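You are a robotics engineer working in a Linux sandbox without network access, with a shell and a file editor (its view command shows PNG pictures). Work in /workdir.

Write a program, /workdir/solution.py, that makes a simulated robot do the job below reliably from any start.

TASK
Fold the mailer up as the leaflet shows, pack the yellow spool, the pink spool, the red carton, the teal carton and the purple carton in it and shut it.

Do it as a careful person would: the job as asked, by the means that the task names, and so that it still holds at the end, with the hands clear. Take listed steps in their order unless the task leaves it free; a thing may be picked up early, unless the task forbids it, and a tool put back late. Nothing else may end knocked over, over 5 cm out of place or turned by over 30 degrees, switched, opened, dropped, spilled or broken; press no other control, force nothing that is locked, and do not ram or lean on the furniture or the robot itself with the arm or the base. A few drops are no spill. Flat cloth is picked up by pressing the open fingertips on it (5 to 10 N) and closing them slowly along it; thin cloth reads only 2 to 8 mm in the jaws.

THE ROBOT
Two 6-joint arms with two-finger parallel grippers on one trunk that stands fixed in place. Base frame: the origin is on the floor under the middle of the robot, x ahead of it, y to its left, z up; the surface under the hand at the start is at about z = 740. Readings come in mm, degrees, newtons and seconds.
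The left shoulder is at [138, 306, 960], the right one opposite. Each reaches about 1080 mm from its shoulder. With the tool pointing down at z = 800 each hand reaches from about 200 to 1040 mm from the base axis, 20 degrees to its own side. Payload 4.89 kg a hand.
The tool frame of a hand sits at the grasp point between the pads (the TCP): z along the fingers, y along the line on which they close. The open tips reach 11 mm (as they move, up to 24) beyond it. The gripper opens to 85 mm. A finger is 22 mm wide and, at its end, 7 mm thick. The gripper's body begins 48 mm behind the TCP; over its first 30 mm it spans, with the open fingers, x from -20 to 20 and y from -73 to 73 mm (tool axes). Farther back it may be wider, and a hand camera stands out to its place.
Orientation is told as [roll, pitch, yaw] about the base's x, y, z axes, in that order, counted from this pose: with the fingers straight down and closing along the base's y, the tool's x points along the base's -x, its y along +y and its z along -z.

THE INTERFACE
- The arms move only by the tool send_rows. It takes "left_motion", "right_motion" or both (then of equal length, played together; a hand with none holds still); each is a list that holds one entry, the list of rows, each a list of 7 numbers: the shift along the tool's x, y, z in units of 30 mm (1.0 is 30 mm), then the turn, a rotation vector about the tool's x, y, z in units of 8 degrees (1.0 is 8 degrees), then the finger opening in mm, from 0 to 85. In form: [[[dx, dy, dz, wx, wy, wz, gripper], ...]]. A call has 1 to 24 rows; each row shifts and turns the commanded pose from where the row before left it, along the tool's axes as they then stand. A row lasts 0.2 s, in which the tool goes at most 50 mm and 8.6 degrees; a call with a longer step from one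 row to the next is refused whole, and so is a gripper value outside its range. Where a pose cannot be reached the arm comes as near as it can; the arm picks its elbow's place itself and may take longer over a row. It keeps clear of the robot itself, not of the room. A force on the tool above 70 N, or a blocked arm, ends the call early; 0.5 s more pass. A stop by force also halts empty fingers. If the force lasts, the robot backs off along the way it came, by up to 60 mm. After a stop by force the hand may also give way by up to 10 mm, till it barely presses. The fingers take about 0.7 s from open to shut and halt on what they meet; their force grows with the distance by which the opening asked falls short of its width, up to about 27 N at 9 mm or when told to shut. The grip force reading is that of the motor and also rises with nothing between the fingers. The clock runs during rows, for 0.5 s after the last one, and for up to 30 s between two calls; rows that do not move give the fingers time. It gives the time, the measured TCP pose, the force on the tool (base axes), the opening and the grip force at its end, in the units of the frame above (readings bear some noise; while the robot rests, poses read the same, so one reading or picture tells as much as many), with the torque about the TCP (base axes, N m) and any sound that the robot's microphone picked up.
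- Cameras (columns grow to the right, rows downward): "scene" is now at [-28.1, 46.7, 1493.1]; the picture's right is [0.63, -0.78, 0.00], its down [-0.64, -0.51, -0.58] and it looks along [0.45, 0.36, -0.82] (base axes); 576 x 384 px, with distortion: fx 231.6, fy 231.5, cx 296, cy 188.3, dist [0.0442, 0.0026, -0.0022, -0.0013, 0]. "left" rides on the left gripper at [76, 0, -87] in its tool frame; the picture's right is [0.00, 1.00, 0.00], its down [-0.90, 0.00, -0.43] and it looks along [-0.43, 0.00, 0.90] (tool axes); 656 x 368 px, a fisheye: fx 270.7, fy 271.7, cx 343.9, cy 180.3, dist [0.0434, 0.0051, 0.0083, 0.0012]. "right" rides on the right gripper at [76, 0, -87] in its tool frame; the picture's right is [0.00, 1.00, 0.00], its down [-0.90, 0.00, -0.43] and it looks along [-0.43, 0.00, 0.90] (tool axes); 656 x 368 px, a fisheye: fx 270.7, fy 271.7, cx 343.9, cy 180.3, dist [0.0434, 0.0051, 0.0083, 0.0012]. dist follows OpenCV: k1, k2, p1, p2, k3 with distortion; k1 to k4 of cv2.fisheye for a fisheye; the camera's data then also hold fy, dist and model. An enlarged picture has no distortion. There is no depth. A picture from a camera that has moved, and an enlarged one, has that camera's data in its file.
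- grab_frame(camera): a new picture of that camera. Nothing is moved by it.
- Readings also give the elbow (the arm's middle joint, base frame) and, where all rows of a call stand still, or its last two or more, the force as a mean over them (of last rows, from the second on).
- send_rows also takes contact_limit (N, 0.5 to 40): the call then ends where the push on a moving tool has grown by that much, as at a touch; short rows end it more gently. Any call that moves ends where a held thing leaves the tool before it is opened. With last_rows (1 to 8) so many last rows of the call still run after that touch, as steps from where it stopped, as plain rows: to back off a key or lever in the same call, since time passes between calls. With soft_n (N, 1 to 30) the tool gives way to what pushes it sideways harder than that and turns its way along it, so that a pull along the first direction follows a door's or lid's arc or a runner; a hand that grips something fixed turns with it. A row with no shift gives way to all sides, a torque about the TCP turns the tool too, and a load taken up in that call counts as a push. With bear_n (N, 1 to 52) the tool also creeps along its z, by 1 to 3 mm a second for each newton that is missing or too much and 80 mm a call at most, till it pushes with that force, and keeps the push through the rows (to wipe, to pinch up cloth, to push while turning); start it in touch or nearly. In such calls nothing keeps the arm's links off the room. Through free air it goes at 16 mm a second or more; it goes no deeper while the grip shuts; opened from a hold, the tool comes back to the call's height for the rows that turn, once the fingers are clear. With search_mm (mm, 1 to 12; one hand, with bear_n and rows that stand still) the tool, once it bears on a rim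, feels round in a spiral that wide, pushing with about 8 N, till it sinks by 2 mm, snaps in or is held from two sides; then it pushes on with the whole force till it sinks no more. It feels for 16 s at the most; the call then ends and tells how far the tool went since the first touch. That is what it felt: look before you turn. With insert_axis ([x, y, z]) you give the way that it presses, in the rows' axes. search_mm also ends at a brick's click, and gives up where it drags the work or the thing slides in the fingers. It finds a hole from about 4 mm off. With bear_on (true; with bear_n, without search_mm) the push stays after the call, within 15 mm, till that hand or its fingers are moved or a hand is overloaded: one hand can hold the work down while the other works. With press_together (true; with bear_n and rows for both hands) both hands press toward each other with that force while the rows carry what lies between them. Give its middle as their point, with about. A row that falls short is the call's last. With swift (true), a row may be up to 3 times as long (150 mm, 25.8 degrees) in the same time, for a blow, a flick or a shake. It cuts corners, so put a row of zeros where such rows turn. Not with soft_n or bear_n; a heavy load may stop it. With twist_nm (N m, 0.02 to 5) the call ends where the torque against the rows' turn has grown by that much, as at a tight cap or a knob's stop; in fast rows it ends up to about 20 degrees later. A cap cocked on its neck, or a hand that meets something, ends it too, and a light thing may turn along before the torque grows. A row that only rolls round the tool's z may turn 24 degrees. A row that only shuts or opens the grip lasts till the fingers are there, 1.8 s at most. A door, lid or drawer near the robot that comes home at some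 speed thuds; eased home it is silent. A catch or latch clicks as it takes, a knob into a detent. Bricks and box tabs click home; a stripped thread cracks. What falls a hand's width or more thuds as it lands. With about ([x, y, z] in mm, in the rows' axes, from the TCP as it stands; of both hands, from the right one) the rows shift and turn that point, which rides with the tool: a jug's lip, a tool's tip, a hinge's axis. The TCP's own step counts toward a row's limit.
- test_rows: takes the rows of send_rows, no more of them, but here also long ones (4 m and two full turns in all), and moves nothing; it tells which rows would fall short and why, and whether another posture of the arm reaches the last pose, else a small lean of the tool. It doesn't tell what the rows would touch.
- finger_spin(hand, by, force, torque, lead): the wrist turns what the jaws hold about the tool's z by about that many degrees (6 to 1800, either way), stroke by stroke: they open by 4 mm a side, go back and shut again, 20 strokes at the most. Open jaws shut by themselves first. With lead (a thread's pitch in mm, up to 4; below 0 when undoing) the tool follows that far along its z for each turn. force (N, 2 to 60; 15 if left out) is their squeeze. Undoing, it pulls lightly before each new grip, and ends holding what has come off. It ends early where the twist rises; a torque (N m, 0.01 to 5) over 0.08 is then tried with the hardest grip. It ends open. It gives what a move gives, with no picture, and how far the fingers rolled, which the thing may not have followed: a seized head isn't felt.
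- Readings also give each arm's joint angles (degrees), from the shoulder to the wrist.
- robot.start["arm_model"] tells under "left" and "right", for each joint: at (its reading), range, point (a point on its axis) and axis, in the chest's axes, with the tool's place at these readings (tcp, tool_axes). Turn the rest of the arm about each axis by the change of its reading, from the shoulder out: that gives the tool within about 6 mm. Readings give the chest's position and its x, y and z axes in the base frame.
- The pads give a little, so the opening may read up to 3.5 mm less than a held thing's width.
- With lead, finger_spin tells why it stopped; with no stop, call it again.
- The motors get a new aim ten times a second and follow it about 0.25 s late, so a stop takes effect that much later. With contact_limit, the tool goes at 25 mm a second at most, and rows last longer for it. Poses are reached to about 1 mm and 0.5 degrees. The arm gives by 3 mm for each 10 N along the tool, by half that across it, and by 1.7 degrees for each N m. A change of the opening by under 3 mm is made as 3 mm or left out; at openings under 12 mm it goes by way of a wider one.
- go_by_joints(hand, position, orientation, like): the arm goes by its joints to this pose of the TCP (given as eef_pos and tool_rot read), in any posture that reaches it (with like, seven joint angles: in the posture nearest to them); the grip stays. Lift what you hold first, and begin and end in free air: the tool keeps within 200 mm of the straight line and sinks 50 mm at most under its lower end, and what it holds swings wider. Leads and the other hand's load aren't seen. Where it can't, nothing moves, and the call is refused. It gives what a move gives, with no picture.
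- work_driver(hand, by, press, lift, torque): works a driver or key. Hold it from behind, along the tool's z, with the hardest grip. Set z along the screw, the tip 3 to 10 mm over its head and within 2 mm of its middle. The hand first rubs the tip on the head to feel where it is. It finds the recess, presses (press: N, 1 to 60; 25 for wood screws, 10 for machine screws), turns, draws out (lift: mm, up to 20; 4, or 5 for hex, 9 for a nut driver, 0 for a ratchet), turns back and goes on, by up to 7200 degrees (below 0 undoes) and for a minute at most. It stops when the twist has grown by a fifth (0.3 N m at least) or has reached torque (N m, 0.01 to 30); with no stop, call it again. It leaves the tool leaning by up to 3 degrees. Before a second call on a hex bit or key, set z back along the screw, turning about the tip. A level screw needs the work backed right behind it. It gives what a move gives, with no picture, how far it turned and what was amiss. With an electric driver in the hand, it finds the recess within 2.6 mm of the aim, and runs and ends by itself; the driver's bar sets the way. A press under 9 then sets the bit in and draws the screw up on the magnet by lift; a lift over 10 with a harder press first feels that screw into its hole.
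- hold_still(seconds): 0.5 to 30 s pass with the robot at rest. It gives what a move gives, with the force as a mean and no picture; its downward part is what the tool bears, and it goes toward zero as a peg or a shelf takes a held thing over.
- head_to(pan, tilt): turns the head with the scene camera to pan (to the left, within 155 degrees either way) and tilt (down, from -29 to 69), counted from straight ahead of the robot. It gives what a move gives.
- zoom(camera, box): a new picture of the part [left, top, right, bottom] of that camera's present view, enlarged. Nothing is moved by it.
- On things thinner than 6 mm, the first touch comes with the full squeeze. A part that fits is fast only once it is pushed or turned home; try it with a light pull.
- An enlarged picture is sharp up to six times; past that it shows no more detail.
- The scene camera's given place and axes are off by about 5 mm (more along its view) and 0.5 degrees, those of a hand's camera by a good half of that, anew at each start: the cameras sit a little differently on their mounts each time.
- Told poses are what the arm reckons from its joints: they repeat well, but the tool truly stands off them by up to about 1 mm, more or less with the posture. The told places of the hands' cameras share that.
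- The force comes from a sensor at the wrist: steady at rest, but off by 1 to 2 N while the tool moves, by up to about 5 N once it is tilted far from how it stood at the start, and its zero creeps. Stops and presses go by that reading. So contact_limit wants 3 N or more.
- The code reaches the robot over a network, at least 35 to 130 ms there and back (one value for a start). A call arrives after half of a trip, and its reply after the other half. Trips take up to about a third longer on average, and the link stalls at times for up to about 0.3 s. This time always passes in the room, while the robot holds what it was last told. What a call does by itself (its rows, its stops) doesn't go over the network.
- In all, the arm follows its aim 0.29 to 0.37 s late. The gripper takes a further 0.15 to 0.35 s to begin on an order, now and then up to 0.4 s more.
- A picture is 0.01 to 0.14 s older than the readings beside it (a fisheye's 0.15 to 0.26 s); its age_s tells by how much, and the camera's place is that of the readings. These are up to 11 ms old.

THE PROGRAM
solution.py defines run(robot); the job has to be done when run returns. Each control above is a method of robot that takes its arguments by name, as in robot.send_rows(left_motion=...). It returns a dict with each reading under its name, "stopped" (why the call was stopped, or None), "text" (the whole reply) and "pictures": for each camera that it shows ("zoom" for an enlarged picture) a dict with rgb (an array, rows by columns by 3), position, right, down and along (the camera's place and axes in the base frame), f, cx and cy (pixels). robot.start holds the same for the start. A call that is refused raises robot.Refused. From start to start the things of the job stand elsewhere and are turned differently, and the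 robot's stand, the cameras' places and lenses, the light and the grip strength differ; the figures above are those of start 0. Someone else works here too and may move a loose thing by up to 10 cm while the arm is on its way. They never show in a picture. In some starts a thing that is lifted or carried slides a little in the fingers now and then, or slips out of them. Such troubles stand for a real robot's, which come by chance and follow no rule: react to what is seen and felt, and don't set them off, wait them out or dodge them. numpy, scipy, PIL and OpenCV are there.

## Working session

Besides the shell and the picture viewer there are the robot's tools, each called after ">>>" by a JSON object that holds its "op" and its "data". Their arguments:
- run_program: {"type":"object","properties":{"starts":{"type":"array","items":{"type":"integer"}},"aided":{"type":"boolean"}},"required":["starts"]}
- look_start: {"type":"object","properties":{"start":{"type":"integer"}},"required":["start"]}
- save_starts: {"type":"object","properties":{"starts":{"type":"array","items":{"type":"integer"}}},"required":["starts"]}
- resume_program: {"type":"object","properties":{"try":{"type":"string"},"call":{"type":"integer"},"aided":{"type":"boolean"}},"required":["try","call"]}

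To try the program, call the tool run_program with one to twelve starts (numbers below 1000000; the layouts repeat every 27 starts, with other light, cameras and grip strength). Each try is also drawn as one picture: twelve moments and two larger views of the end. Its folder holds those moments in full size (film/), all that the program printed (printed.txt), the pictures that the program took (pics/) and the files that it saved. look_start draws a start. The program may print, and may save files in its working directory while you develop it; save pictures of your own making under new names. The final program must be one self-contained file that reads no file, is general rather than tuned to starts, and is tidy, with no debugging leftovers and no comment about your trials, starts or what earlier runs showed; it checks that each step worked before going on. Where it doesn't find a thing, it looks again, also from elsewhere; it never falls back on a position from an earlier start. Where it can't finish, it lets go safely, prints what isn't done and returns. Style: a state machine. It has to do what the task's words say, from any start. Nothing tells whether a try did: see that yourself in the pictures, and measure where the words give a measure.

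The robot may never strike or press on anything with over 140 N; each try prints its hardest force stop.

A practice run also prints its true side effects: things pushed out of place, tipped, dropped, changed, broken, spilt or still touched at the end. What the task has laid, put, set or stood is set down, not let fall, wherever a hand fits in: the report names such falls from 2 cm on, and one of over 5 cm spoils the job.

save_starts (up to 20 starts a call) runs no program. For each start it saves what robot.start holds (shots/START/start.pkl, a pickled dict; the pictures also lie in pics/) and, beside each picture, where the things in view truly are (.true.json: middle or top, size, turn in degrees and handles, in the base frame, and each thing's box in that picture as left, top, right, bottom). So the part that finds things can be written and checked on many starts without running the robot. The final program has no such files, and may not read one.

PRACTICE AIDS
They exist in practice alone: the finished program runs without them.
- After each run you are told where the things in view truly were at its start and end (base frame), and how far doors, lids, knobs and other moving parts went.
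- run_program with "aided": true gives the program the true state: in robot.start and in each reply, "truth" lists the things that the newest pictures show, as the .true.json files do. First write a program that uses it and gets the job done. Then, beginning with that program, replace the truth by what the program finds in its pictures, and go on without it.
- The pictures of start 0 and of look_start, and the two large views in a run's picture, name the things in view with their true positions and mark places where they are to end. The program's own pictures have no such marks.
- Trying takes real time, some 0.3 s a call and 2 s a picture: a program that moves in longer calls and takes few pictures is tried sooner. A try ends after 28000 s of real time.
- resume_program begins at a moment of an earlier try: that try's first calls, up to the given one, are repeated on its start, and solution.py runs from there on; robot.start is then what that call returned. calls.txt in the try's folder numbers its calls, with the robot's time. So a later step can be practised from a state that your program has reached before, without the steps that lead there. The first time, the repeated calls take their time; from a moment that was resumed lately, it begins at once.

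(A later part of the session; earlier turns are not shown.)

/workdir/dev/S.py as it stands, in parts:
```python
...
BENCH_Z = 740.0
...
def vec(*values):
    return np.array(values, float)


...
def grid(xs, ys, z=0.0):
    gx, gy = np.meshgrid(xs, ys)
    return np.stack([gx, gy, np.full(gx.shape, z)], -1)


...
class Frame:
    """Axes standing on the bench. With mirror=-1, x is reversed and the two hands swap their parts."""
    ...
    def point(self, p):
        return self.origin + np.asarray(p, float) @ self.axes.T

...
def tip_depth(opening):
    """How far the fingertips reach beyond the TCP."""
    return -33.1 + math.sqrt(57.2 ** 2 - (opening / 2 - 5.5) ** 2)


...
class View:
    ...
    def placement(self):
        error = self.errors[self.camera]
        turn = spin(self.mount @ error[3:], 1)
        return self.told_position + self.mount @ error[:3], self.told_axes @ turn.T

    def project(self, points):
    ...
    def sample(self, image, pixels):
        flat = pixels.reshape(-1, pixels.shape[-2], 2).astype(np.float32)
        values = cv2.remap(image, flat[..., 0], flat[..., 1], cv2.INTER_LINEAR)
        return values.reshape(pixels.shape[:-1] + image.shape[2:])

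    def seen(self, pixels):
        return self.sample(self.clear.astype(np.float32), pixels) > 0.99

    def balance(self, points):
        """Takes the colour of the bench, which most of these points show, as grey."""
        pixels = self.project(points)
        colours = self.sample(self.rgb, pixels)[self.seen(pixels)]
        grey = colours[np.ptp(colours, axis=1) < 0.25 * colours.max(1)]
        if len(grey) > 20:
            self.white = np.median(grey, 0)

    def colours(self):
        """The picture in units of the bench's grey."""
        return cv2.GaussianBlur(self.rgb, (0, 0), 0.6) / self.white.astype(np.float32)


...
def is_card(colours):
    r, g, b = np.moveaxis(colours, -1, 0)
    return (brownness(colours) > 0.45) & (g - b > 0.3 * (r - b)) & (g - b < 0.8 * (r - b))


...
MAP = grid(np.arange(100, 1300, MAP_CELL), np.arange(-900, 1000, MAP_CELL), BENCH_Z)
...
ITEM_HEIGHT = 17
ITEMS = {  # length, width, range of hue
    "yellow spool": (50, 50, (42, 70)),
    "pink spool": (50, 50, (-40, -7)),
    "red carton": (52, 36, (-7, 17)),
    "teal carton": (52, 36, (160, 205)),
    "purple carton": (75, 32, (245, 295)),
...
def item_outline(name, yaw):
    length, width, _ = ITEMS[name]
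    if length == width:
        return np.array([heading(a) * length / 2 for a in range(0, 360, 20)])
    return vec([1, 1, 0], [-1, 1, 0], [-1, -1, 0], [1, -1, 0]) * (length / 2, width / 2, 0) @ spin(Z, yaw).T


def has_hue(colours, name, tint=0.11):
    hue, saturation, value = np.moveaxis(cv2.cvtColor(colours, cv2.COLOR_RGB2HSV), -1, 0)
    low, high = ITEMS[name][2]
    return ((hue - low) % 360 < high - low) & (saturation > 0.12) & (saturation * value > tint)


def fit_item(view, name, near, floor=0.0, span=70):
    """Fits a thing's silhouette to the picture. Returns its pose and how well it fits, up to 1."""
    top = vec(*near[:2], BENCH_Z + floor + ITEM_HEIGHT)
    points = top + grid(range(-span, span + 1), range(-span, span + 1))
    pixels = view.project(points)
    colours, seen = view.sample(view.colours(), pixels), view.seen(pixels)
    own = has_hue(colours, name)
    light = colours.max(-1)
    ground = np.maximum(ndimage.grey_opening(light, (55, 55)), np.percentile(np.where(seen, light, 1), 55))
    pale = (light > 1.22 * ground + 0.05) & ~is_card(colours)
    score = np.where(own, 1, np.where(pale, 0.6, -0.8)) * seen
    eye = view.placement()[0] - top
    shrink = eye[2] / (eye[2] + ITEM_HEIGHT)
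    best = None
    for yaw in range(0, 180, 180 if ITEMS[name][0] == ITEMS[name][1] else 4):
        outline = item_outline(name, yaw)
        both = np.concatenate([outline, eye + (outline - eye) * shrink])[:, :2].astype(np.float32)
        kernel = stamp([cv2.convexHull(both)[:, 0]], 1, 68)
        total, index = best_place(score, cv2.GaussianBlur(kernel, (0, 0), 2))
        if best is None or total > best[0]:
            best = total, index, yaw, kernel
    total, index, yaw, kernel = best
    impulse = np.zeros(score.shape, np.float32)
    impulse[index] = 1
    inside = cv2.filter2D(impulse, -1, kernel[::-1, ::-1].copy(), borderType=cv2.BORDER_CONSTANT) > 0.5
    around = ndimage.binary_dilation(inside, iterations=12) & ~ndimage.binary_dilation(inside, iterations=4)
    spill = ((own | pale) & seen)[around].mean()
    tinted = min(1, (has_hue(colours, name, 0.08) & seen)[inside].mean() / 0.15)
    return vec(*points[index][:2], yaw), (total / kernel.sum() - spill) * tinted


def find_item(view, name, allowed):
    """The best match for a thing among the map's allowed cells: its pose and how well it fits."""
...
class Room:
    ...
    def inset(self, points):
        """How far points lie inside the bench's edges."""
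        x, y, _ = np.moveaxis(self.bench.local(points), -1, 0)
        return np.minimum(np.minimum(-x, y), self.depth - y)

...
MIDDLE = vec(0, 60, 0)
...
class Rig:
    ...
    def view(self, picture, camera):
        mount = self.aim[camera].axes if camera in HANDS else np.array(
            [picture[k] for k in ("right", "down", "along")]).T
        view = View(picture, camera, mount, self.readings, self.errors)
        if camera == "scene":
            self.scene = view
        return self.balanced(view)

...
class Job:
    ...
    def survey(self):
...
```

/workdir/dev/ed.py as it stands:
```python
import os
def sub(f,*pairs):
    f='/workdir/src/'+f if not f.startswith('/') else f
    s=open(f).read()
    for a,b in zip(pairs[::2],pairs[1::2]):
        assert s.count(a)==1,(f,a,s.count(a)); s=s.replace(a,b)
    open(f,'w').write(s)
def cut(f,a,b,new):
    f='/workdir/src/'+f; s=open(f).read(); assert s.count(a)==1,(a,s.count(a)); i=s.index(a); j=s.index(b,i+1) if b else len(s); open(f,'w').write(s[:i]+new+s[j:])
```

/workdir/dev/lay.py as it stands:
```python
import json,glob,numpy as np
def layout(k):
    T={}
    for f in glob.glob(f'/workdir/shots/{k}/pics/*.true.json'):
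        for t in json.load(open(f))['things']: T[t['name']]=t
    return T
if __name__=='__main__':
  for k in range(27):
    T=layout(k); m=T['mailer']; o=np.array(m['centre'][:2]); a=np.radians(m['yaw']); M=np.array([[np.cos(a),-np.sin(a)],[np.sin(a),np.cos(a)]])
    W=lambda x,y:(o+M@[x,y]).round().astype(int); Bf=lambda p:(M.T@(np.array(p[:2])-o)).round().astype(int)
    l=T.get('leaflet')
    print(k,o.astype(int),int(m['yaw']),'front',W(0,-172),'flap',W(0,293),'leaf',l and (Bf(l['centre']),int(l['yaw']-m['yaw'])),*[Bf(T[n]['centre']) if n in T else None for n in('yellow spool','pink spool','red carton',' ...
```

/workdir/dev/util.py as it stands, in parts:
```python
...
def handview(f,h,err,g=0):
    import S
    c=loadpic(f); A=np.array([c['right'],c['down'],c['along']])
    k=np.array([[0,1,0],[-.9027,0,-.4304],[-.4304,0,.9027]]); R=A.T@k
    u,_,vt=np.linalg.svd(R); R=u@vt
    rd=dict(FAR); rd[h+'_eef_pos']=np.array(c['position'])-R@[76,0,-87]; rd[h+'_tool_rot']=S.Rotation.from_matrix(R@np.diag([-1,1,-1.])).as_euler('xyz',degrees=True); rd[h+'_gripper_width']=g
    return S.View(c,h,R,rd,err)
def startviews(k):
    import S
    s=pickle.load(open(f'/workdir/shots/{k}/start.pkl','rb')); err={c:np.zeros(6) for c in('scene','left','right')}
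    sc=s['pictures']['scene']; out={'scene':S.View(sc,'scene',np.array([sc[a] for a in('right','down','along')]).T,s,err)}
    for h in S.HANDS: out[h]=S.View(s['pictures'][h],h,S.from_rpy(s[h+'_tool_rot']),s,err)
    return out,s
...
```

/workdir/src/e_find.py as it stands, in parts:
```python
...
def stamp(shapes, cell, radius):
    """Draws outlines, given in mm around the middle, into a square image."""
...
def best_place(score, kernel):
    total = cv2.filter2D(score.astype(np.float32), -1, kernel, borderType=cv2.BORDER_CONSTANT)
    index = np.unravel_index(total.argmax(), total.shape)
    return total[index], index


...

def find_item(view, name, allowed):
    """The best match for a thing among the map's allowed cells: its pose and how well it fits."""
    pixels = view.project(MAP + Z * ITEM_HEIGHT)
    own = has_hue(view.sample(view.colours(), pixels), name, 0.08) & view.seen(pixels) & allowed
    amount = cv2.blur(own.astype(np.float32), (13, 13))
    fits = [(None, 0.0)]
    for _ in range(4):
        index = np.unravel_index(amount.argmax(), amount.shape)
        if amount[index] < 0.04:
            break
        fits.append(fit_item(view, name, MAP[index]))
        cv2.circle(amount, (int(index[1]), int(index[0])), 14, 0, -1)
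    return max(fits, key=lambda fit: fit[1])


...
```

```bash
cd /workdir && a=$(grep -m1 "## crease_wing" runs/052_start12/log.txt | awk '{print $4}'); dev/lg 052 12 $((a+36)) $((a+165)) 260 | sed -E 's/ (fw|iw|lfe|rfe|wt|ls|rs)=[0-9]+//g' | cut -c1-170; ls runs/052_start12/pics | tail -60 | grep png | tr '\n' ' '
```

```text
 271 467.4 lift_edge:1166 l[-142.8 200. -0.2] F[-9.4 -1. 3.9] w0.0 | lbe=94 rbe=93 rlw=92 
 272 470.3 lift_edge:1172 l[-133.8 200.2 23.5] F[-10.9 0.5 1.8] w0.0 | lbe=94 llw=37 rbe=93 rlw=92 
 273 471.3 lift_edge:1174 l[-139.5 200.1 23.] F[-0.1 0.2 -0.5] w0.0 | lbe=94 llw=14 rbe=93 rlw=92 
 274 472.4 fold_panel:1188 l[-152.3 199.8 12.6] F[-0.4 0.1 0.9] w0.0 | lbe=94 llw=14 rbe=93 rlw=92 
 275 477.2 fold_panel:1189 l[-76.1 200.2 12.5] F[-2.4 -0.5 4.2] w0.0 | lbe=94 llw=158 rbe=93 rlw=92 
 277 483.3 fold_panel:1191 l[-98.6 199.7 37.4] F[-0.2 0.5 -0.2] w0.0 | lbe=94 llw=98 rbe=93 rlw=92 
 278 484.5 rise:1110 l[-98.1 199.2 80.6] F[-0.5 -0.6 0.] w0.0 | lbe=94 llw=92 rbe=93 rlw=92 
 279 486.0 rise:1110 r[38.6 200.2 100.] F[-0. -0.1 -0.3] w0.0 | lbe=94 llw=92 rbe=93 rlw=92 
## crease_flap call 282 t 486.0 cpu 71
 283 491.0 approach:1449 l[0.5 308.2 80.3] F[-0. -0.8 0.] w0.0 r[-1.1 159.1 79.7] F[0. -0.1 0.8] w0.0 | lbe=94 llw=92 rbe=93 rlw=92 
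 287 493.2 hold:1142 r[-1.1 159.5 11.6] F[0.7 0.7 0.9] w0.0 | lbe=94 llw=92 rbe=93 rlw=92 
 288 496.0 hold:1143 r[-1.6 161.9 7.2] F[1.6 -7.1 20.2] w0.0 | lbe=94 llw=92 rbe=93 rlw=92 
 292 499.8 lift_edge:1162 l[0.9 303.8 0.1] F[-1.7 0.5 3.3] w0.0 | lbe=94 llw=92 rbe=93 rlw=92 
 293 501.5 lift_edge:1166 l[-0.1 297.7 0.] F[-1.5 5.9 3.3] w0.0 | lbe=94 llw=92 rbe=93 rlw=92 
 294 502.9 lift_edge:1166 l[-0.2 297.2 0.] F[-1.1 9.1 2.6] w0.0 | lbe=94 llw=92 rbe=93 rlw=92 
 295 504.0 lift_edge:1166 l[0. 297. 0.1] F[-0.7 10.7 2.1] w0.0 | lbe=94 llw=92 rbe=93 rlw=92 
 296 506.9 lift_edge:1172 l[0.1 288.4 23.9] F[-0.6 13. 3.] w0.0 | lbe=94 llw=92 lf=38 rbe=93 rlw=92 
 297 508.0 lift_edge:1174 l[0.2 293.6 21.1] F[-0.2 0.1 0.2] w0.0 | lbe=94 llw=92 lf=15 rbe=93 rlw=92 
 298 509.2 fold_panel:1188 l[0.8 307.9 12.9] F[-0.5 0.6 0.5] w0.0 | lbe=94 llw=92 lf=15 rbe=93 rlw=92 
 299 512.1 fold_panel:1189 l[1.1 267.9 26.5] F[-0.8 4.2 2.1] w0.0 | lbe=94 llw=92 lf=88 rbe=93 rlw=92 
 301 515.1 fold_panel:1191 l[0.9 299.9 11.9] F[-0.4 0.4 0.8] w0.0 | lbe=94 llw=92 lf=46 rbe=93 rlw=92 
 302 517.3 rise:1110 l[1.6 300.5 80.3] F[-0.4 1. -0.3] w0.0 | lbe=94 llw=92 lf=46 rbe=93 rlw=92 
 303 518.9 rise:1110 r[-1.9 159.6 99.1] F[0.5 0.1 -0.4] w0.0 | lbe=94 llw=92 lf=46 rbe=93 rlw=92 
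## fold_back call 306 t 518.9 cpu 73
 307 524.4 approach:1449 l[-39.5 252.6 80.7] F[-0.3 1.2 0.1] w72.4 r[94. -70.1 88.7] F[0.4 0.5 -0.3] w0.0 | llw=92 lf=46 rbe=93 
 311 526.3 hold_corner:1150 r[93.4 -68.7 61.] F[0.2 -0.5 1.3] w0.0 | llw=92 lf=46 rbe=93 rlw=92 
 312 527.9 hold_corner:1151 r[93.4 -68.8 52.9] F[-1.2 -1.8 9.4] w0.0 | llw=92 lf=46 rbe=93 rlw=92 
 313 529.2 swing_back_wall:1269 l[-39.3 252.2 10.6] F[-0.2 -0.5 0.3] w72.4 | llw=92 lf=46 rbe=93 rlw=92 
 314 531.9 swing_back_wall:1270 l[-39.3 252. 12.3] F[1.1 -1.3 4.3] w2.9 | llw=92 lf=89 rbe=93 rlw=92 
 315 536.7 swing_back_wall:1271 l[-39.6 53.3 190.3] F[-1.6 2.6 1.5] w2.9 | llw=92 lid=12 lf=36 rbe=93 rlw=92 
 317 542.8 swing_back_wall:1273 l[-39.5 196.6 138.6] F[-0.8 -0.8 0.5] w2.9 | llw=92 lid=4 lf=65 rbe=93 rlw=92 
 318 545.0 swing_back_wall:1274 l[-39.7 196.7 139.] F[-0.8 -0.2 0.2] w50.4 | llw=92 lid=2 lf=49 rbe=93 rlw=92 
 319 546.1 swing_back_wall:1276 l[-39.3 179.3 185.5] F[-0.6 0.3 0.3] w50.4 | llw=92 lid=2 lf=49 rbe=93 rlw=92 
 320 547.3 rise:1110 r[93.9 -68.1 98.9] F[-0.4 -1. -0.3] w0.0 | llw=92 lid=2 lf=49 rbe=93 rlw=92 
## pack_item call 323 t 547.3 cpu 75
## pick purple carton call 323 t 547.3 cpu 75
 324 553.2 park:1415 r[255.9 -389. 288.] F[-0.9 -0.8 -0.4] w0.0 | bw=39 lbe=94 llw=92 lid=2 lf=49 rbe=93 rlw=92 
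 325 558.8 pick:1575 l[-449.1 261.5 89.9] F[-0.1 -0.2 0.3] w54.3 | lbe=94 llw=92 
 326 560.5 pick:1575 l[-485.2 269.4 81.2] F[0. -0.7 0.] w54.3 | llw=92 
 328 562.7 pick:1579 l[-487.8 270.9 25.8] F[-0.6 -0.4 -0.2] w54.3 | llw=92 
 330 563.9 pick:1583 l[-486.5 270.9 26.2] F[-0.1 -0.4 0.5] w54.3 | llw=92 
 331 565.6 pick:1584 l[-486.4 270.8 1.8] F[-0.7 -0. 0.7] w54.3 | llw=92 
 332 568.4 pick:1586 l[-486.4 270.8 1.9] F[-0.4 -0.1 0.8] w31.2 | llw=92 
 333 569.3 pick:1589 l[-486.4 270.5 13.9] F[-0.2 0.1 -0.7] w31.2 | llw=92 
 items purple[597. 654. 120.]e[2. 0.]
 334 574.5 carry:1610 l[1.1 45.7 60.7] F[-1.1 0.3 0.6] w31.2 | bw=39 lbe=94 lid=2 rbe=93 
 337 576.0 set_down:1617 l[0.9 45.7 60.7] F[0.3 -0.1 -0.1] w31.2 | bw=39 lbe=94 lid=2 rbe=93 rlw=92 
 338 579.2 set_down:1618 l[1.1 45.6 4.9] F[0.1 0.4 1.6] w31.2 | bw=39 lbe=94 lid=2 rbe=93 
 339 581.3 set_down:1620 l[1.1 45.6 4.9] F[0.2 0.2 -0.3] w39.6 | bw=39 lbe=94 lid=2 rbe=93 
 340 583.2 set_down:1622 l[1. 45.8 85.7] F[1.1 0. -0.9] w39.6 | bw=39 lbe=94 llw=92 lid=2 rbe=93 rlw=92 
 items purple[603.4 119. 116.]e[0.4 2.]
## pack_item call 341 t 583.2 cpu 76
## pick red carton call 341 t 583.2 cpu 76
 342 588.7 pick:1575 l[205. 119.6 79.] F[0.3 -0.8 -0.5] w74.4 | bw=39 lid=2 lf=49 rbe=93 rlw=92 
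 344 590.9 pick:1579 l[207. 118.8 22.5] F[0.5 0.9 0.3] w74.4 | bw=39 lid=2 lf=49 rbe=93 rlw=92 
 346 592.1 pick:1583 l[207. 118.8 22.5] F[0.6 1.1 0.5] w74.4 | bw=39 lid=2 lf=49 rbe=93 rlw=92 
 347 593.8 pick:1584 l[206.8 118.5 -1.4] F[-0.1 0.4 0.2] w74.4 | bw=39 lid=2 lf=49 rbe=93 rlw=92 
 348 596.6 pick:1586 l[206.8 118.5 -1.1] F[0.4 0.5 0.3] w51.2 | bw=39 lid=2 lf=49 rbe=93 rlw=92 
 349 597.5 pick:1589 l[207. 118.6 10.6] F[0.5 0.8 0.] w51.2 | bw=39 lid=2 lf=49 rbe=93 rlw=92 
 items red[756. -38. 76.]e[1. 0.]
 350 600.5 carry:1610 l[1.2 6.8 57.9] F[1.5 1.4 -0.5] w51.2 | bw=39 lbe=94 rbe=93 
 353 602.1 set_down:1617 l[1.4 7.1 57.8] F[0.1 -0.4 0.3] w51.2 | bw=39 lbe=94 rbe=93 
 354 605.4 set_down:1618 l[1.5 7.4 5.6] F[-1.1 -0.5 1.6] w51.2 | bw=39 lbe=94 rbe=93 stopped in row 12 (left hand): the force on the tool changed by as muc 
 355 607.3 set_down:1620 l[1.7 6.4 5.5] F[-1.1 -0.4 0.8] w59.1 | bw=39 lbe=94 rbe=93 
 356 609.3 set_down:1622 l[1.4 6.1 84.8] F[-0.8 -0.8 0.3] w59.1 | bw=39 lbe=94 rbe=93 
 items red[568.7 97.4 116.]e[2.7 -0.6] purple[603.4 119. 116.]e[0.4 2.]
## pack_item call 357 t 609.3 cpu 77
## pick teal carton call 357 t 609.3 cpu 77
 358 614.1 pick:1575 l[-553.8 91.6 77.] F[-0.4 -0.4 0.4] w74.4 | 
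 360 616.3 pick:1579 l[-551.4 94. 21.1] F[-0.1 0.3 0.2] w74.4 | 
 362 617.5 pick:1583 l[-551.4 94.7 21.] F[-0.2 -0.4 0.4] w74.4 | 
 363 619.2 pick:1584 l[-550.6 94.5 -2.8] F[-1.6 0.3 0.1] w74.4 | 
 364 622.2 pick:1586 l[-550.8 94.5 -2.5] F[-1.4 0.2 0.9] w51.2 | 
 365 623.1 pick:1589 l[-550.8 94.3 9.5] F[-1.1 -0.7 -0.4] w51.2 | 
 items teal[407. 635. 156.]e[0. 1.]
 366 627.9 carry:1610 l[-0.3 -34.3 57.1] F[-1.4 0.1 -0.2] w51.2 | lbe=94 rbe=93 
 369 629.5 set_down:1617 l[-0.7 -34.3 57.] F[0.2 0.7 0.2] w51.2 | lbe=94 rbe=93 
 370 632.6 set_down:1618 l[-0.5 -34.2 0.4] F[-0.1 -0.4 1.8] w51.2 | bw=39 lbe=94 
 371 634.8 set_down:1620 l[-0.5 -34.2 0.4] F[0.1 -0.3 1.3] w59.1 | bw=39 lbe=94 
 372 636.7 set_down:1622 l[-0.4 -34.3 84.6] F[0.4 -0.5 -0.1] w59.1 | lbe=94 rbe=93 
!! FAILED pack_item the teal carton is not in its place
 374 639.7 let_go:1433 l[-0.5 -34.2 100.] F[1.1 0.2 -0.1] w81.2 | lbe=94 rbe=93 
 375 641.9 let_go:1433 r[257. -387.5 297.8] F[0.7 -0.7 0.] w0.0 | lbe=94 rbe=93 
## arrange call 375 t 641.9 cpu 78
## put_aside teal carton call 377 t 641.9 cpu 78
## pick teal carton call 377 t 641.9 cpu 82
 378 650.6 park:1415 l[-429.4 -62.8 291.1] F[0.8 0.2 0.6] w0.0 | 
 379 655.0 pick:1575 r[5.8 -18.3 83.6] F[0.7 0. 0.6] w57.6 | bw=39 rbe=93 
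 381 657.2 centred:1599 r[5.3 -17.6 133.9] F[-1.1 -1.2 -0.5] w57.6 | lbe=94 rbe=93 
## search_item teal carton call 381 t 657.2 cpu 82
 385 662.4 park:1415 r[254.4 -387.8 289.6] F[-0.1 1.2 1.1] w0.0 | 
 386 666.4 look_over:1527 l[7.7 -16.9 178.4] F[0.2 -0.8 -1.7] w0.0 | bw=39 lbe=94 lid=2 rbe=93 rlw=92 
 389 669.0 look_over:1527 l[-21. 12.3 178.9] F[0.4 -0.8 0.2] w0.0 | bw=39 lbe=94 llw=92 lid=2 lf=49 
 392 673.6 look_over:1527 l[-324.3 78.3 178.9] F[-0.1 1. 0.9] w0.0 | bw=39 lbe=94 llw=92 lid=2 lf=49 
 395 677.2 park:1415 l[-430.6 -61.1 290.4] F[-0.4 -0.1 0.] w0.0 | 
 396 680.2 look_over:1527 r[200. -168.4 177.] F[-0.2 -1.1 -0.8] w0.0 | bw=39 lbe=94 rbe=93 rlw=92 
 399 683.8 park:1415 r[255.2 -388. 289.5] F[0.7 1.4 -0.9] w0.0 | 
 400 687.5 look_over:1527 l[-229.7 277.3 179.] F[0.2 -0.2 -0.4] w0.0 | bw=39 lbe=94 llw=92 lid=2 lf=49 rbe=93 rlw=92 
528_left.png 529_scene.png 531_left.png 532_scene.png 534_left.png 535_scene.png 538_right.png 539_scene.png 542_left.png 543_scene.png 546_right.png 547_scene.png 550_zoom.png 551_right.png 554_right.png 556_scene.png 557_left.png 558_right.png 561_left.png 562_scene.png 564_left.png 565_scene.png 567_left.png 568_scene.png 571_right.png 572_scene.png 575_left.png 576_scene.png 579_right.png 580_scene.png 
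```

```bash
cd /workdir && ls runs/052_start12/pics | grep png | awk -F_ '$1>335 && $1<395' | tr '\n' ' '; echo; ls runs/052_start15/pics | grep png | awk -F_ '$1>100 && $1<125' | tr '\n' ' '; echo;  ls runs/052_start8/pics | grep png | awk -F_ '$1>40 && $1<65' | tr '\n' ' '; cat dev/mont.py; sed -n '366,376p' runs/052_start12/calls.txt | cut -c1-100
```

```text
341_zoom.png 342_left.png 343_right.png 345_zoom.png 346_left.png 347_right.png 359_zoom.png 360_left.png 361_right.png 366_left.png 368_left.png 374_zoom.png 375_left.png 380_left.png 382_left.png 385_left.png 391_zoom.png 392_left.png 
101_left.png 102_right.png 104_zoom.png 105_left.png 106_right.png 108_zoom.png 109_left.png 110_right.png 115_zoom.png 116_left.png 117_right.png 118_zoom.png 119_left.png 120_right.png 124_left.png 
044_zoom.png 045_left.png 049_right.png 052_right.png 054_scene.png 055_left.png 056_right.png 058_right.png 061_right.png 063_scene.png 064_left.png import sys,cv2,numpy as np
out,cols,h=sys.argv[1],int(sys.argv[2]),int(sys.argv[3])
ims=[]
for f in sys.argv[4:]:
    im=cv2.imread(f); im=cv2.resize(im,(int(im.shape[1]*h/im.shape[0]),h),interpolation=cv2.INTER_AREA if h<im.shape[0] else cv2.INTER_CUBIC)
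    cv2.putText(im,f.split('/')[-1][:-4],(3,14),cv2.FONT_HERSHEY_SIMPLEX,.5,(0,255,255),1); ims.append(im)
w=max(i.shape[1] for i in ims)
ims=[np.pad(i,((0,0),(0,w-i.shape[1]),(0,0))) for i in ims]
while len(ims)%cols: ims.append(np.zeros_like(ims[0]))
cv2.imwrite(out,np.vstack([np.hstack(ims[i:i+cols]) for i in range(0,len(ims),cols)]))
366 627.9 s send_rows
367 628.0 s zoom
368 628.1 s grab_frame
369 629.5 s send_rows
370 632.6 s send_rows
371 634.8 s send_rows
372 636.7 s send_rows
373 636.8 s grab_frame
374 639.7 s send_rows
375 641.9 s send_rows
376 642.0 s zoom
```

```bash
cd /workdir && ls runs/052_start12/pics | grep png | awk -F_ '$1>=392 && $1<425' | tr '\n' ' '; P=runs/052_start12/pics; python3 dev/mont.py dev/m.png 3 330 $P/368_left.png $P/375_left.png $P/380_left.png $P/392_left.png $P/391_zoom.png $(ls $P/*_left.png | awk -F/ '{split($4,a,"_"); if (a[1]>392 && a[1]<420) print}' | sed -n '1p;3p;4p;5p') $(ls runs/052_start15/pics/*_left.png | awk -F/ '{split($4,a,"_"); if (a[1]>=124) print}' | head -2) runs/052_start8/pics/052_right.png && echo ok
```

```text
392_left.png 397_left.png 399_left.png 401_left.png 408_zoom.png 409_left.png 414_left.png 417_zoom.png 418_left.png 422_right.png 424_scene.png ok
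```

View /workdir/dev/m.png

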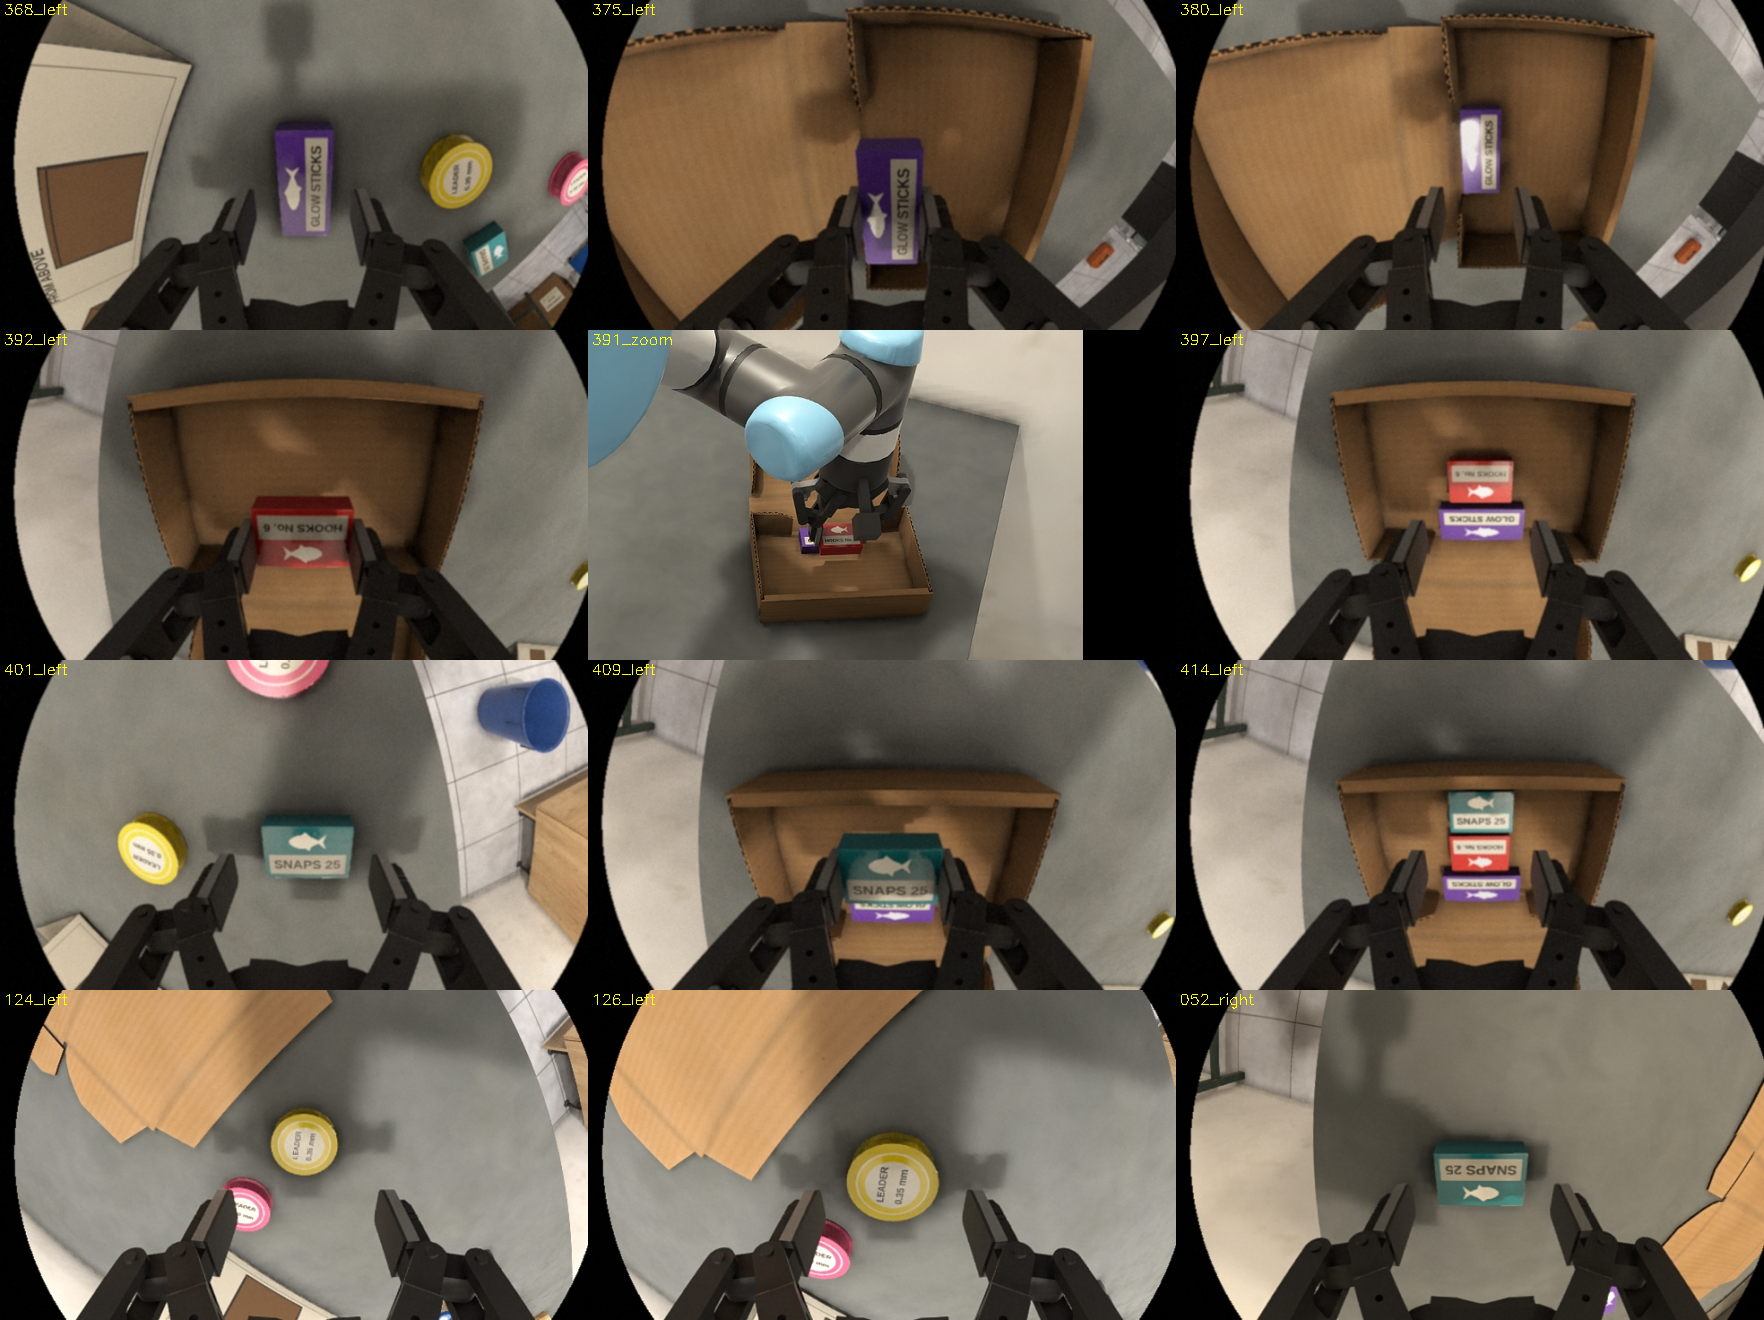

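```bash
cd /workdir/dev && cp S.py S_old.py && cat > p1.py <<'EOF'
from ed import *
sub('e_find.py',
'''def fit_item(view''','''def filled_out(mask):
    """The convex hulls of a mask's larger parts."""
    hulls = np.zeros(mask.shape, np.uint8)
    joined = ndimage.binary_closing(ndimage.binary_opening(mask, np.ones((2, 2))), iterations=3)
    for contour in cv2.findContours(joined.astype(np.uint8), cv2.RETR_EXTERNAL, cv2.CHAIN_APPROX_SIMPLE)[0]:
        if cv2.contourArea(contour) > 150:
            cv2.fillConvexPoly(hulls, cv2.convexHull(contour), 1)
    return hulls > 0


def fit_item(view''',
'''    score = np.where(own, 1, np.where(pale, 0.6, -0.8)) * seen
''','''    score = np.select([own, filled_out(own & seen), pale], [1, 0.8, 0.6], -0.8) * seen
''',
'''    spill = ((own | pale) & seen)[around].mean()
''','''    spill = (np.maximum(own, 0.7 * pale) * seen)[around].mean()
''')
EOF
python3 p1.py; ./cat; cat > t11.py <<'EOF'
import S,S_old,glob,re,numpy as np,util,sys
from S import *
np.set_printoptions(suppress=True,precision=1,linewidth=200)
def errs(run):
    l=[x for x in open(f'../runs/{run}/log.txt') if 'errors' in x][-1]; v=[np.array(q.split(),float) for q in re.findall(r'\[(.*?)\]',l)]; return dict(zip(('scene','left','right'),v))
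def t(run,pic,name,near,floor,g,true=None):
    h=pic.split('_')[1]; v=util.handview(f'../runs/{run}/pics/{pic}.png',h,errs(run),g)
    pos,(_,_,al)=v.placement(); mid=pos+al*(pos[2]-BENCH_Z)/max(-al[2],.5); P=MAP[::3,::3].reshape(-1,3); v.balance(P[np.linalg.norm((P-mid)[:,:2],axis=1)<300][None])
    tcp=pos-v.mount@[76,0,-87]
    if near is None: near=tcp; floor=tcp[2]+tip_depth(g)*-1-2-BENCH_Z
    for M in (S_old,S):
        p,s=M.fit_item(v,name,vec(*near),floor); print(pic,name,p[:2]-near[:2],p[2],round(s,2),end=' | ')
    print(round(floor))
t('052_start15','124_left','yellow spool',(833,251),0,72); t('052_start15','126_left','yellow spool',(833,251),0,72)
t('052_start8','052_right','teal carton',(552,79),0,74)
for p in('414_left',):
    for n,c in(('teal carton',(529,83)),('red carton',(566,98)),('purple carton',(603,117))): t('052_start12',p,n,c,3,59)
t('052_start12','380_left','purple carton',(603,117),3,40);t('052_start12','397_left','red carton',(566,98),3,59)
t('052_start12','375_left','purple carton',None,0,31);t('052_start12','392_left','red carton',None,0,51);t('052_start12','409_left','teal carton',None,0,51)
from lay import layout
bad=0; E=[]
for k in range(27):
    vs,s=util.startviews(k); T=layout(k); room,p,items=util.survey(k); allowed=(room.inset(MAP)>-10)&(np.linalg.norm(MAP-Frame(p).point(MIDDLE),axis=-1)<640)
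    for v in vs.values():
        v.balance(MAP[::3,::3][room.top[::3,::3]][None])
        for n in ITEMS:
            o=[]
            for M in(S_old,S):
                q,sc=M.find_item(v,n,allowed); o+=[sc,99 if q is None else np.linalg.norm(q[:2]-T[n]['centre'][:2])]
            E.append(o)
E=np.array(E)
for i in(0,2): ok=E[:,i+1]<25; print('found',(ok&(E[:,i]>.54)).sum(),'false max',np.sort(E[~ok,i])[-4:].round(2).tolist(),'median err',np.median(E[ok&(E[:,i]>.54),i+1]))
EOF
python3 t11.py
```

```text
124_left yellow spool [2. 0.] 0.0 0.78 | 124_left yellow spool [2. 0.] 0.0 0.89 | 0
126_left yellow spool [3. 0.] 0.0 0.38 | 126_left yellow spool [3. 0.] 0.0 0.88 | 0
052_right teal carton [1. 1.] 108.0 0.36 | 052_right teal carton [1. 2.] 108.0 0.81 | 0
414_left teal carton [18.  1.] 20.0 0.13 | 414_left teal carton [17.  1.] 20.0 0.36 | 3
414_left red carton [ 1. -1.] 120.0 0.39 | 414_left red carton [1. 0.] 120.0 0.57 | 3
414_left purple carton [ 0. -2.] 116.0 0.3 | 414_left purple carton [ 1. -2.] 116.0 0.45 | 3
380_left purple carton [1. 1.] 116.0 0.45 | 380_left purple carton [1. 1.] 116.0 0.75 | 3
397_left red carton [ 2. -1.] 116.0 0.6 | 397_left red carton [ 2. -1.] 116.0 0.75 | 3
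375_left purple carton [-2.  0.] 124.0 0.1 | 375_left purple carton [-2.  0.] 124.0 0.22 | 65
392_left red carton [-3. -3.] 112.0 0.2 | 392_left red carton [-3. -3.] 112.0 0.24 | 64
409_left teal carton [4. 2.] 28.0 0.16 | 409_left teal carton [4. 2.] 28.0 0.28 | 63
found 297 false max [0.7, 0.71, 0.75, 0.76] median err 6.324555320336759
found 301 false max [0.71, 0.74, 0.76, 0.79] median err 6.082762530298219
```

```bash
cd /workdir/dev && grep errors ../runs/052_start12/log.txt; cat > t12.py <<'EOF'
exec(open('t11.py').read().split("def t(")[0])
out=[]
def t(run,pic,name,near,floor,g):
    h=pic.split('_')[1]; v=util.handview(f'../runs/{run}/pics/{pic}.png',h,errs(run),g)
    pos,(_,_,al)=v.placement(); mid=pos+al*(pos[2]-BENCH_Z)/max(-al[2],.5); P=MAP[::3,::3].reshape(-1,3); v.balance(P[np.linalg.norm((P-mid)[:,:2],axis=1)<300][None])
    tcp=v.told_position-v.mount@[76,0,-87]
    if near is None: near=tcp; floor=tcp[2]-tip_depth(g)-2-BENCH_Z
    top = vec(*near[:2], BENCH_Z + floor + ITEM_HEIGHT); px=v.project(top+grid(range(-70,71),range(-70,71))); c=v.sample(v.colours(),px); seen=v.seen(px); own=has_hue(c,name)
    p,s=fit_item(v,name,vec(*near),floor); print(pic,v.white,floor,p[:2]-near[:2],p[2],s)
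    a=np.clip(c*150,0,255).astype(np.uint8)[...,::-1].copy(); b=np.dstack([own*255,filled_out(own&seen)*160,~seen*120]).astype(np.uint8)
    im=cv2.resize(np.vstack([a,b]),None,fx=2,fy=2); cv2.polylines(im,[((item_outline(name,p[2])[:,:2]+p[:2]-near[:2]+70)*2).astype(np.int32)],True,(0,255,255)); out.append(im)
t('052_start12','414_left','teal carton',(529,83),3,59);t('052_start12','414_left','purple carton',(603,117),3,59)
t('052_start12','375_left','purple carton',None,0,31);t('052_start12','392_left','red carton',None,0,51);t('052_start12','409_left','teal carton',None,0,51)
cv2.imwrite('m.png',np.hstack(out))
EOF
python3 t12.py
```

```text
   errors [ 1.6 -1.8 -8.4  0.   0.1  0.5] [ 2.3  2.5 -4.8 -0.1  0.  -0.1] [ 3.1  0.6 -7.8 -0.2  0.2 -0.3]
   errors [ 0.8 -1.5 -6.9 -0.   0.2  0.5] [ 2.   0.3 -4.5 -0.4  0.  -0.1] [ 3.1  2.1 -8.7  0.1  0.3 -0.3]
414_left [127.8 123.8 111.7] 3 [17.  1.] 20.0 0.35703179650190403
414_left [127.8 123.8 111.7] 3 [ 1. -2.] 116.0 0.4491620751789638
375_left [108.6 104.9  95.1] 60.08735857696797 [1. 2.] 116.0 0.3679874837398529
392_left [116.4 112.6 101.6] 59.58645363898768 [-3. -3.] 112.0 0.28108200430870056
409_left [127.5 123.6 111.6] 58.672746282856565 [6. 3.] 28.0 0.3293618035675892
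```

View /workdir/dev/m.png

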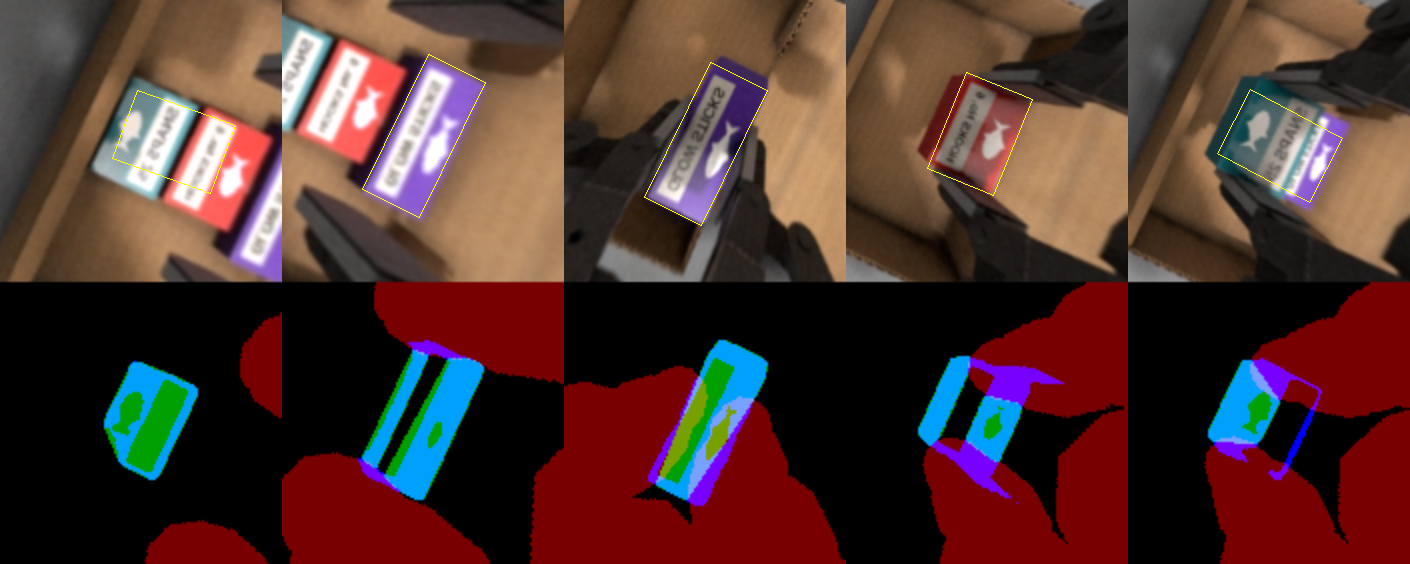

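```bash
cd /workdir/dev && cat > p1.py <<'EOF'
from ed import *
cut('e_find.py','def filled_out(mask)','def find_item(','''def filled_out(mask):
    """The convex hulls of a mask's larger parts, which take in the labels on a thing."""
    hulls = np.zeros(mask.shape, np.uint8)
    joined = ndimage.binary_closing(ndimage.binary_opening(mask, np.ones((2, 2))), np.ones((3, 3)), iterations=8)
    for contour in cv2.findContours(joined.astype(np.uint8), cv2.RETR_EXTERNAL, cv2.CHAIN_APPROX_SIMPLE)[0]:
        if cv2.contourArea(contour) > 150:
            cv2.fillConvexPoly(hulls, cv2.convexHull(contour), 1)
    return hulls > 0


def fit_item(view, name, near, floor=0.0, span=70):
    """Fits a thing's silhouette to the picture. Returns its pose and how well it fits, up to 1."""
    top = vec(*near[:2], BENCH_Z + floor + ITEM_HEIGHT)
    points = top + grid(range(-span, span + 1), range(-span, span + 1))
    pixels = view.project(points)
    colours, seen = view.sample(view.colours(), pixels), view.seen(pixels)
    own = has_hue(colours, name)
    others = np.any([filled_out(has_hue(colours, other)) for other in ITEMS if other != name], 0)
    light = colours.max(-1)
    ground = np.maximum(ndimage.grey_opening(light, (55, 55)), np.percentile(np.where(seen, light, 1), 55))
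    pale = (light > 1.22 * ground + 0.05) & ~is_card(colours) & ~others
    score = np.select([own, filled_out(own), pale], [1, 0.8, 0.6], -0.8) * seen
    eye = view.placement()[0] - top
    shrink = eye[2] / (eye[2] + ITEM_HEIGHT)
    best = None
    for yaw in range(0, 180, 180 if ITEMS[name][0] == ITEMS[name][1] else 4):
        outline = item_outline(name, yaw)
        both = np.concatenate([outline, eye + (outline - eye) * shrink])[:, :2].astype(np.float32)
        kernel = stamp([cv2.convexHull(both)[:, 0]], 1, 68)
        total, index = best_place(score, cv2.GaussianBlur(kernel, (0, 0), 2))
        if best is None or total > best[0]:
            best = total, index, yaw, kernel
    total, index, yaw, kernel = best
    impulse = np.zeros(score.shape, np.float32)
    impulse[index] = 1
    inside = cv2.filter2D(impulse, -1, kernel[::-1, ::-1].copy(), borderType=cv2.BORDER_CONSTANT) > 0.5
    around = ndimage.binary_dilation(inside, iterations=12) & ~ndimage.binary_dilation(inside, iterations=4)
    spill = ((own | pale) & seen)[around].mean()
    tinted = min(1, (has_hue(colours, name, 0.08) & seen)[inside].mean() / 0.15)
    return vec(*points[index][:2], yaw), (total / kernel.sum() - spill) * tinted


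''')
EOF
python3 p1.py; ./cat; cat >> t11.py <<'EOF'
EOF
sed -i 's/E.append(o)/E.append(o); (o[2]>.54 and o[3]>25) and print("false",k,v.camera,n,np.round(o,2))/' t11.py; python3 t11.py | cut -c1-150
```

```text
124_left yellow spool [2. 0.] 0.0 0.78 | 124_left yellow spool [2. 0.] 0.0 0.89 | 0
126_left yellow spool [3. 0.] 0.0 0.38 | 126_left yellow spool [3. 0.] 0.0 0.88 | 0
052_right teal carton [1. 1.] 108.0 0.36 | 052_right teal carton [1. 2.] 108.0 0.81 | 0
414_left teal carton [18.  1.] 20.0 0.13 | 414_left teal carton [ 5. -1.] 112.0 0.6 | 3
414_left red carton [ 1. -1.] 120.0 0.39 | 414_left red carton [5. 7.] 104.0 0.78 | 3
414_left purple carton [ 0. -2.] 116.0 0.3 | 414_left purple carton [3. 0.] 112.0 0.62 | 3
380_left purple carton [1. 1.] 116.0 0.45 | 380_left purple carton [1. 1.] 116.0 0.75 | 3
397_left red carton [ 2. -1.] 116.0 0.6 | 397_left red carton [ 2. -1.] 116.0 0.86 | 3
375_left purple carton [-2.  0.] 124.0 0.1 | 375_left purple carton [-2.  0.] 124.0 0.33 | 65
392_left red carton [-3. -3.] 112.0 0.2 | 392_left red carton [ 0. -2.] 120.0 0.52 | 64
409_left teal carton [4. 2.] 28.0 0.16 | 409_left teal carton [ 1. -2.] 116.0 0.42 | 63
false 1 scene yellow spool [ 0.6 32.   0.6 32. ]
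false 3 scene yellow spool [ 0.8 35.1  0.8 35.1]
false 3 scene pink spool [ 0.8 26.1  0.8 25.1]
false 17 scene yellow spool [ 0.7 25.6  0.7 25.6]
false 21 scene yellow spool [ 0.7 32.2  0.7 32.2]
false 21 scene pink spool [ 0.7 28.9  0.7 28.9]
false 24 scene yellow spool [ 0.6 25.6  0.6 25.6]
false 24 scene pink spool [ 0.6 38.9  0.6 40.3]
found 297 false max [0.7, 0.71, 0.75, 0.76] median err 6.324555320336759
found 301 false max [0.71, 0.74, 0.76, 0.79] median err 6.082762530298219
```

```bash
cd /workdir/dev && sed -i 's/filled_out(own&seen)/filled_out(own)/' t12.py && python3 - <<'EOF'
s=open('t12.py').read()
i=s.index("t('052_start12','414_left','teal")
s=s[:i]+"""t('052_start12','414_left','teal carton',(529,83),3,59);t('052_start12','414_left','red carton',(566,98),3,59);t('052_start12','414_left','purple carton',(603,117),3,59)
cv2.imwrite('m.png',np.hstack(out))
"""
open('t12.py','w').write(s)
EOF
python3 t12.py && echo ok
```

```text
414_left [127.8 123.8 111.7] 3 [ 5. -1.] 112.0 0.6040836572647095
414_left [127.8 123.8 111.7] 3 [5. 7.] 104.0 0.7833807932005988
414_left [127.8 123.8 111.7] 3 [3. 0.] 112.0 0.6171036958694458
ok
```

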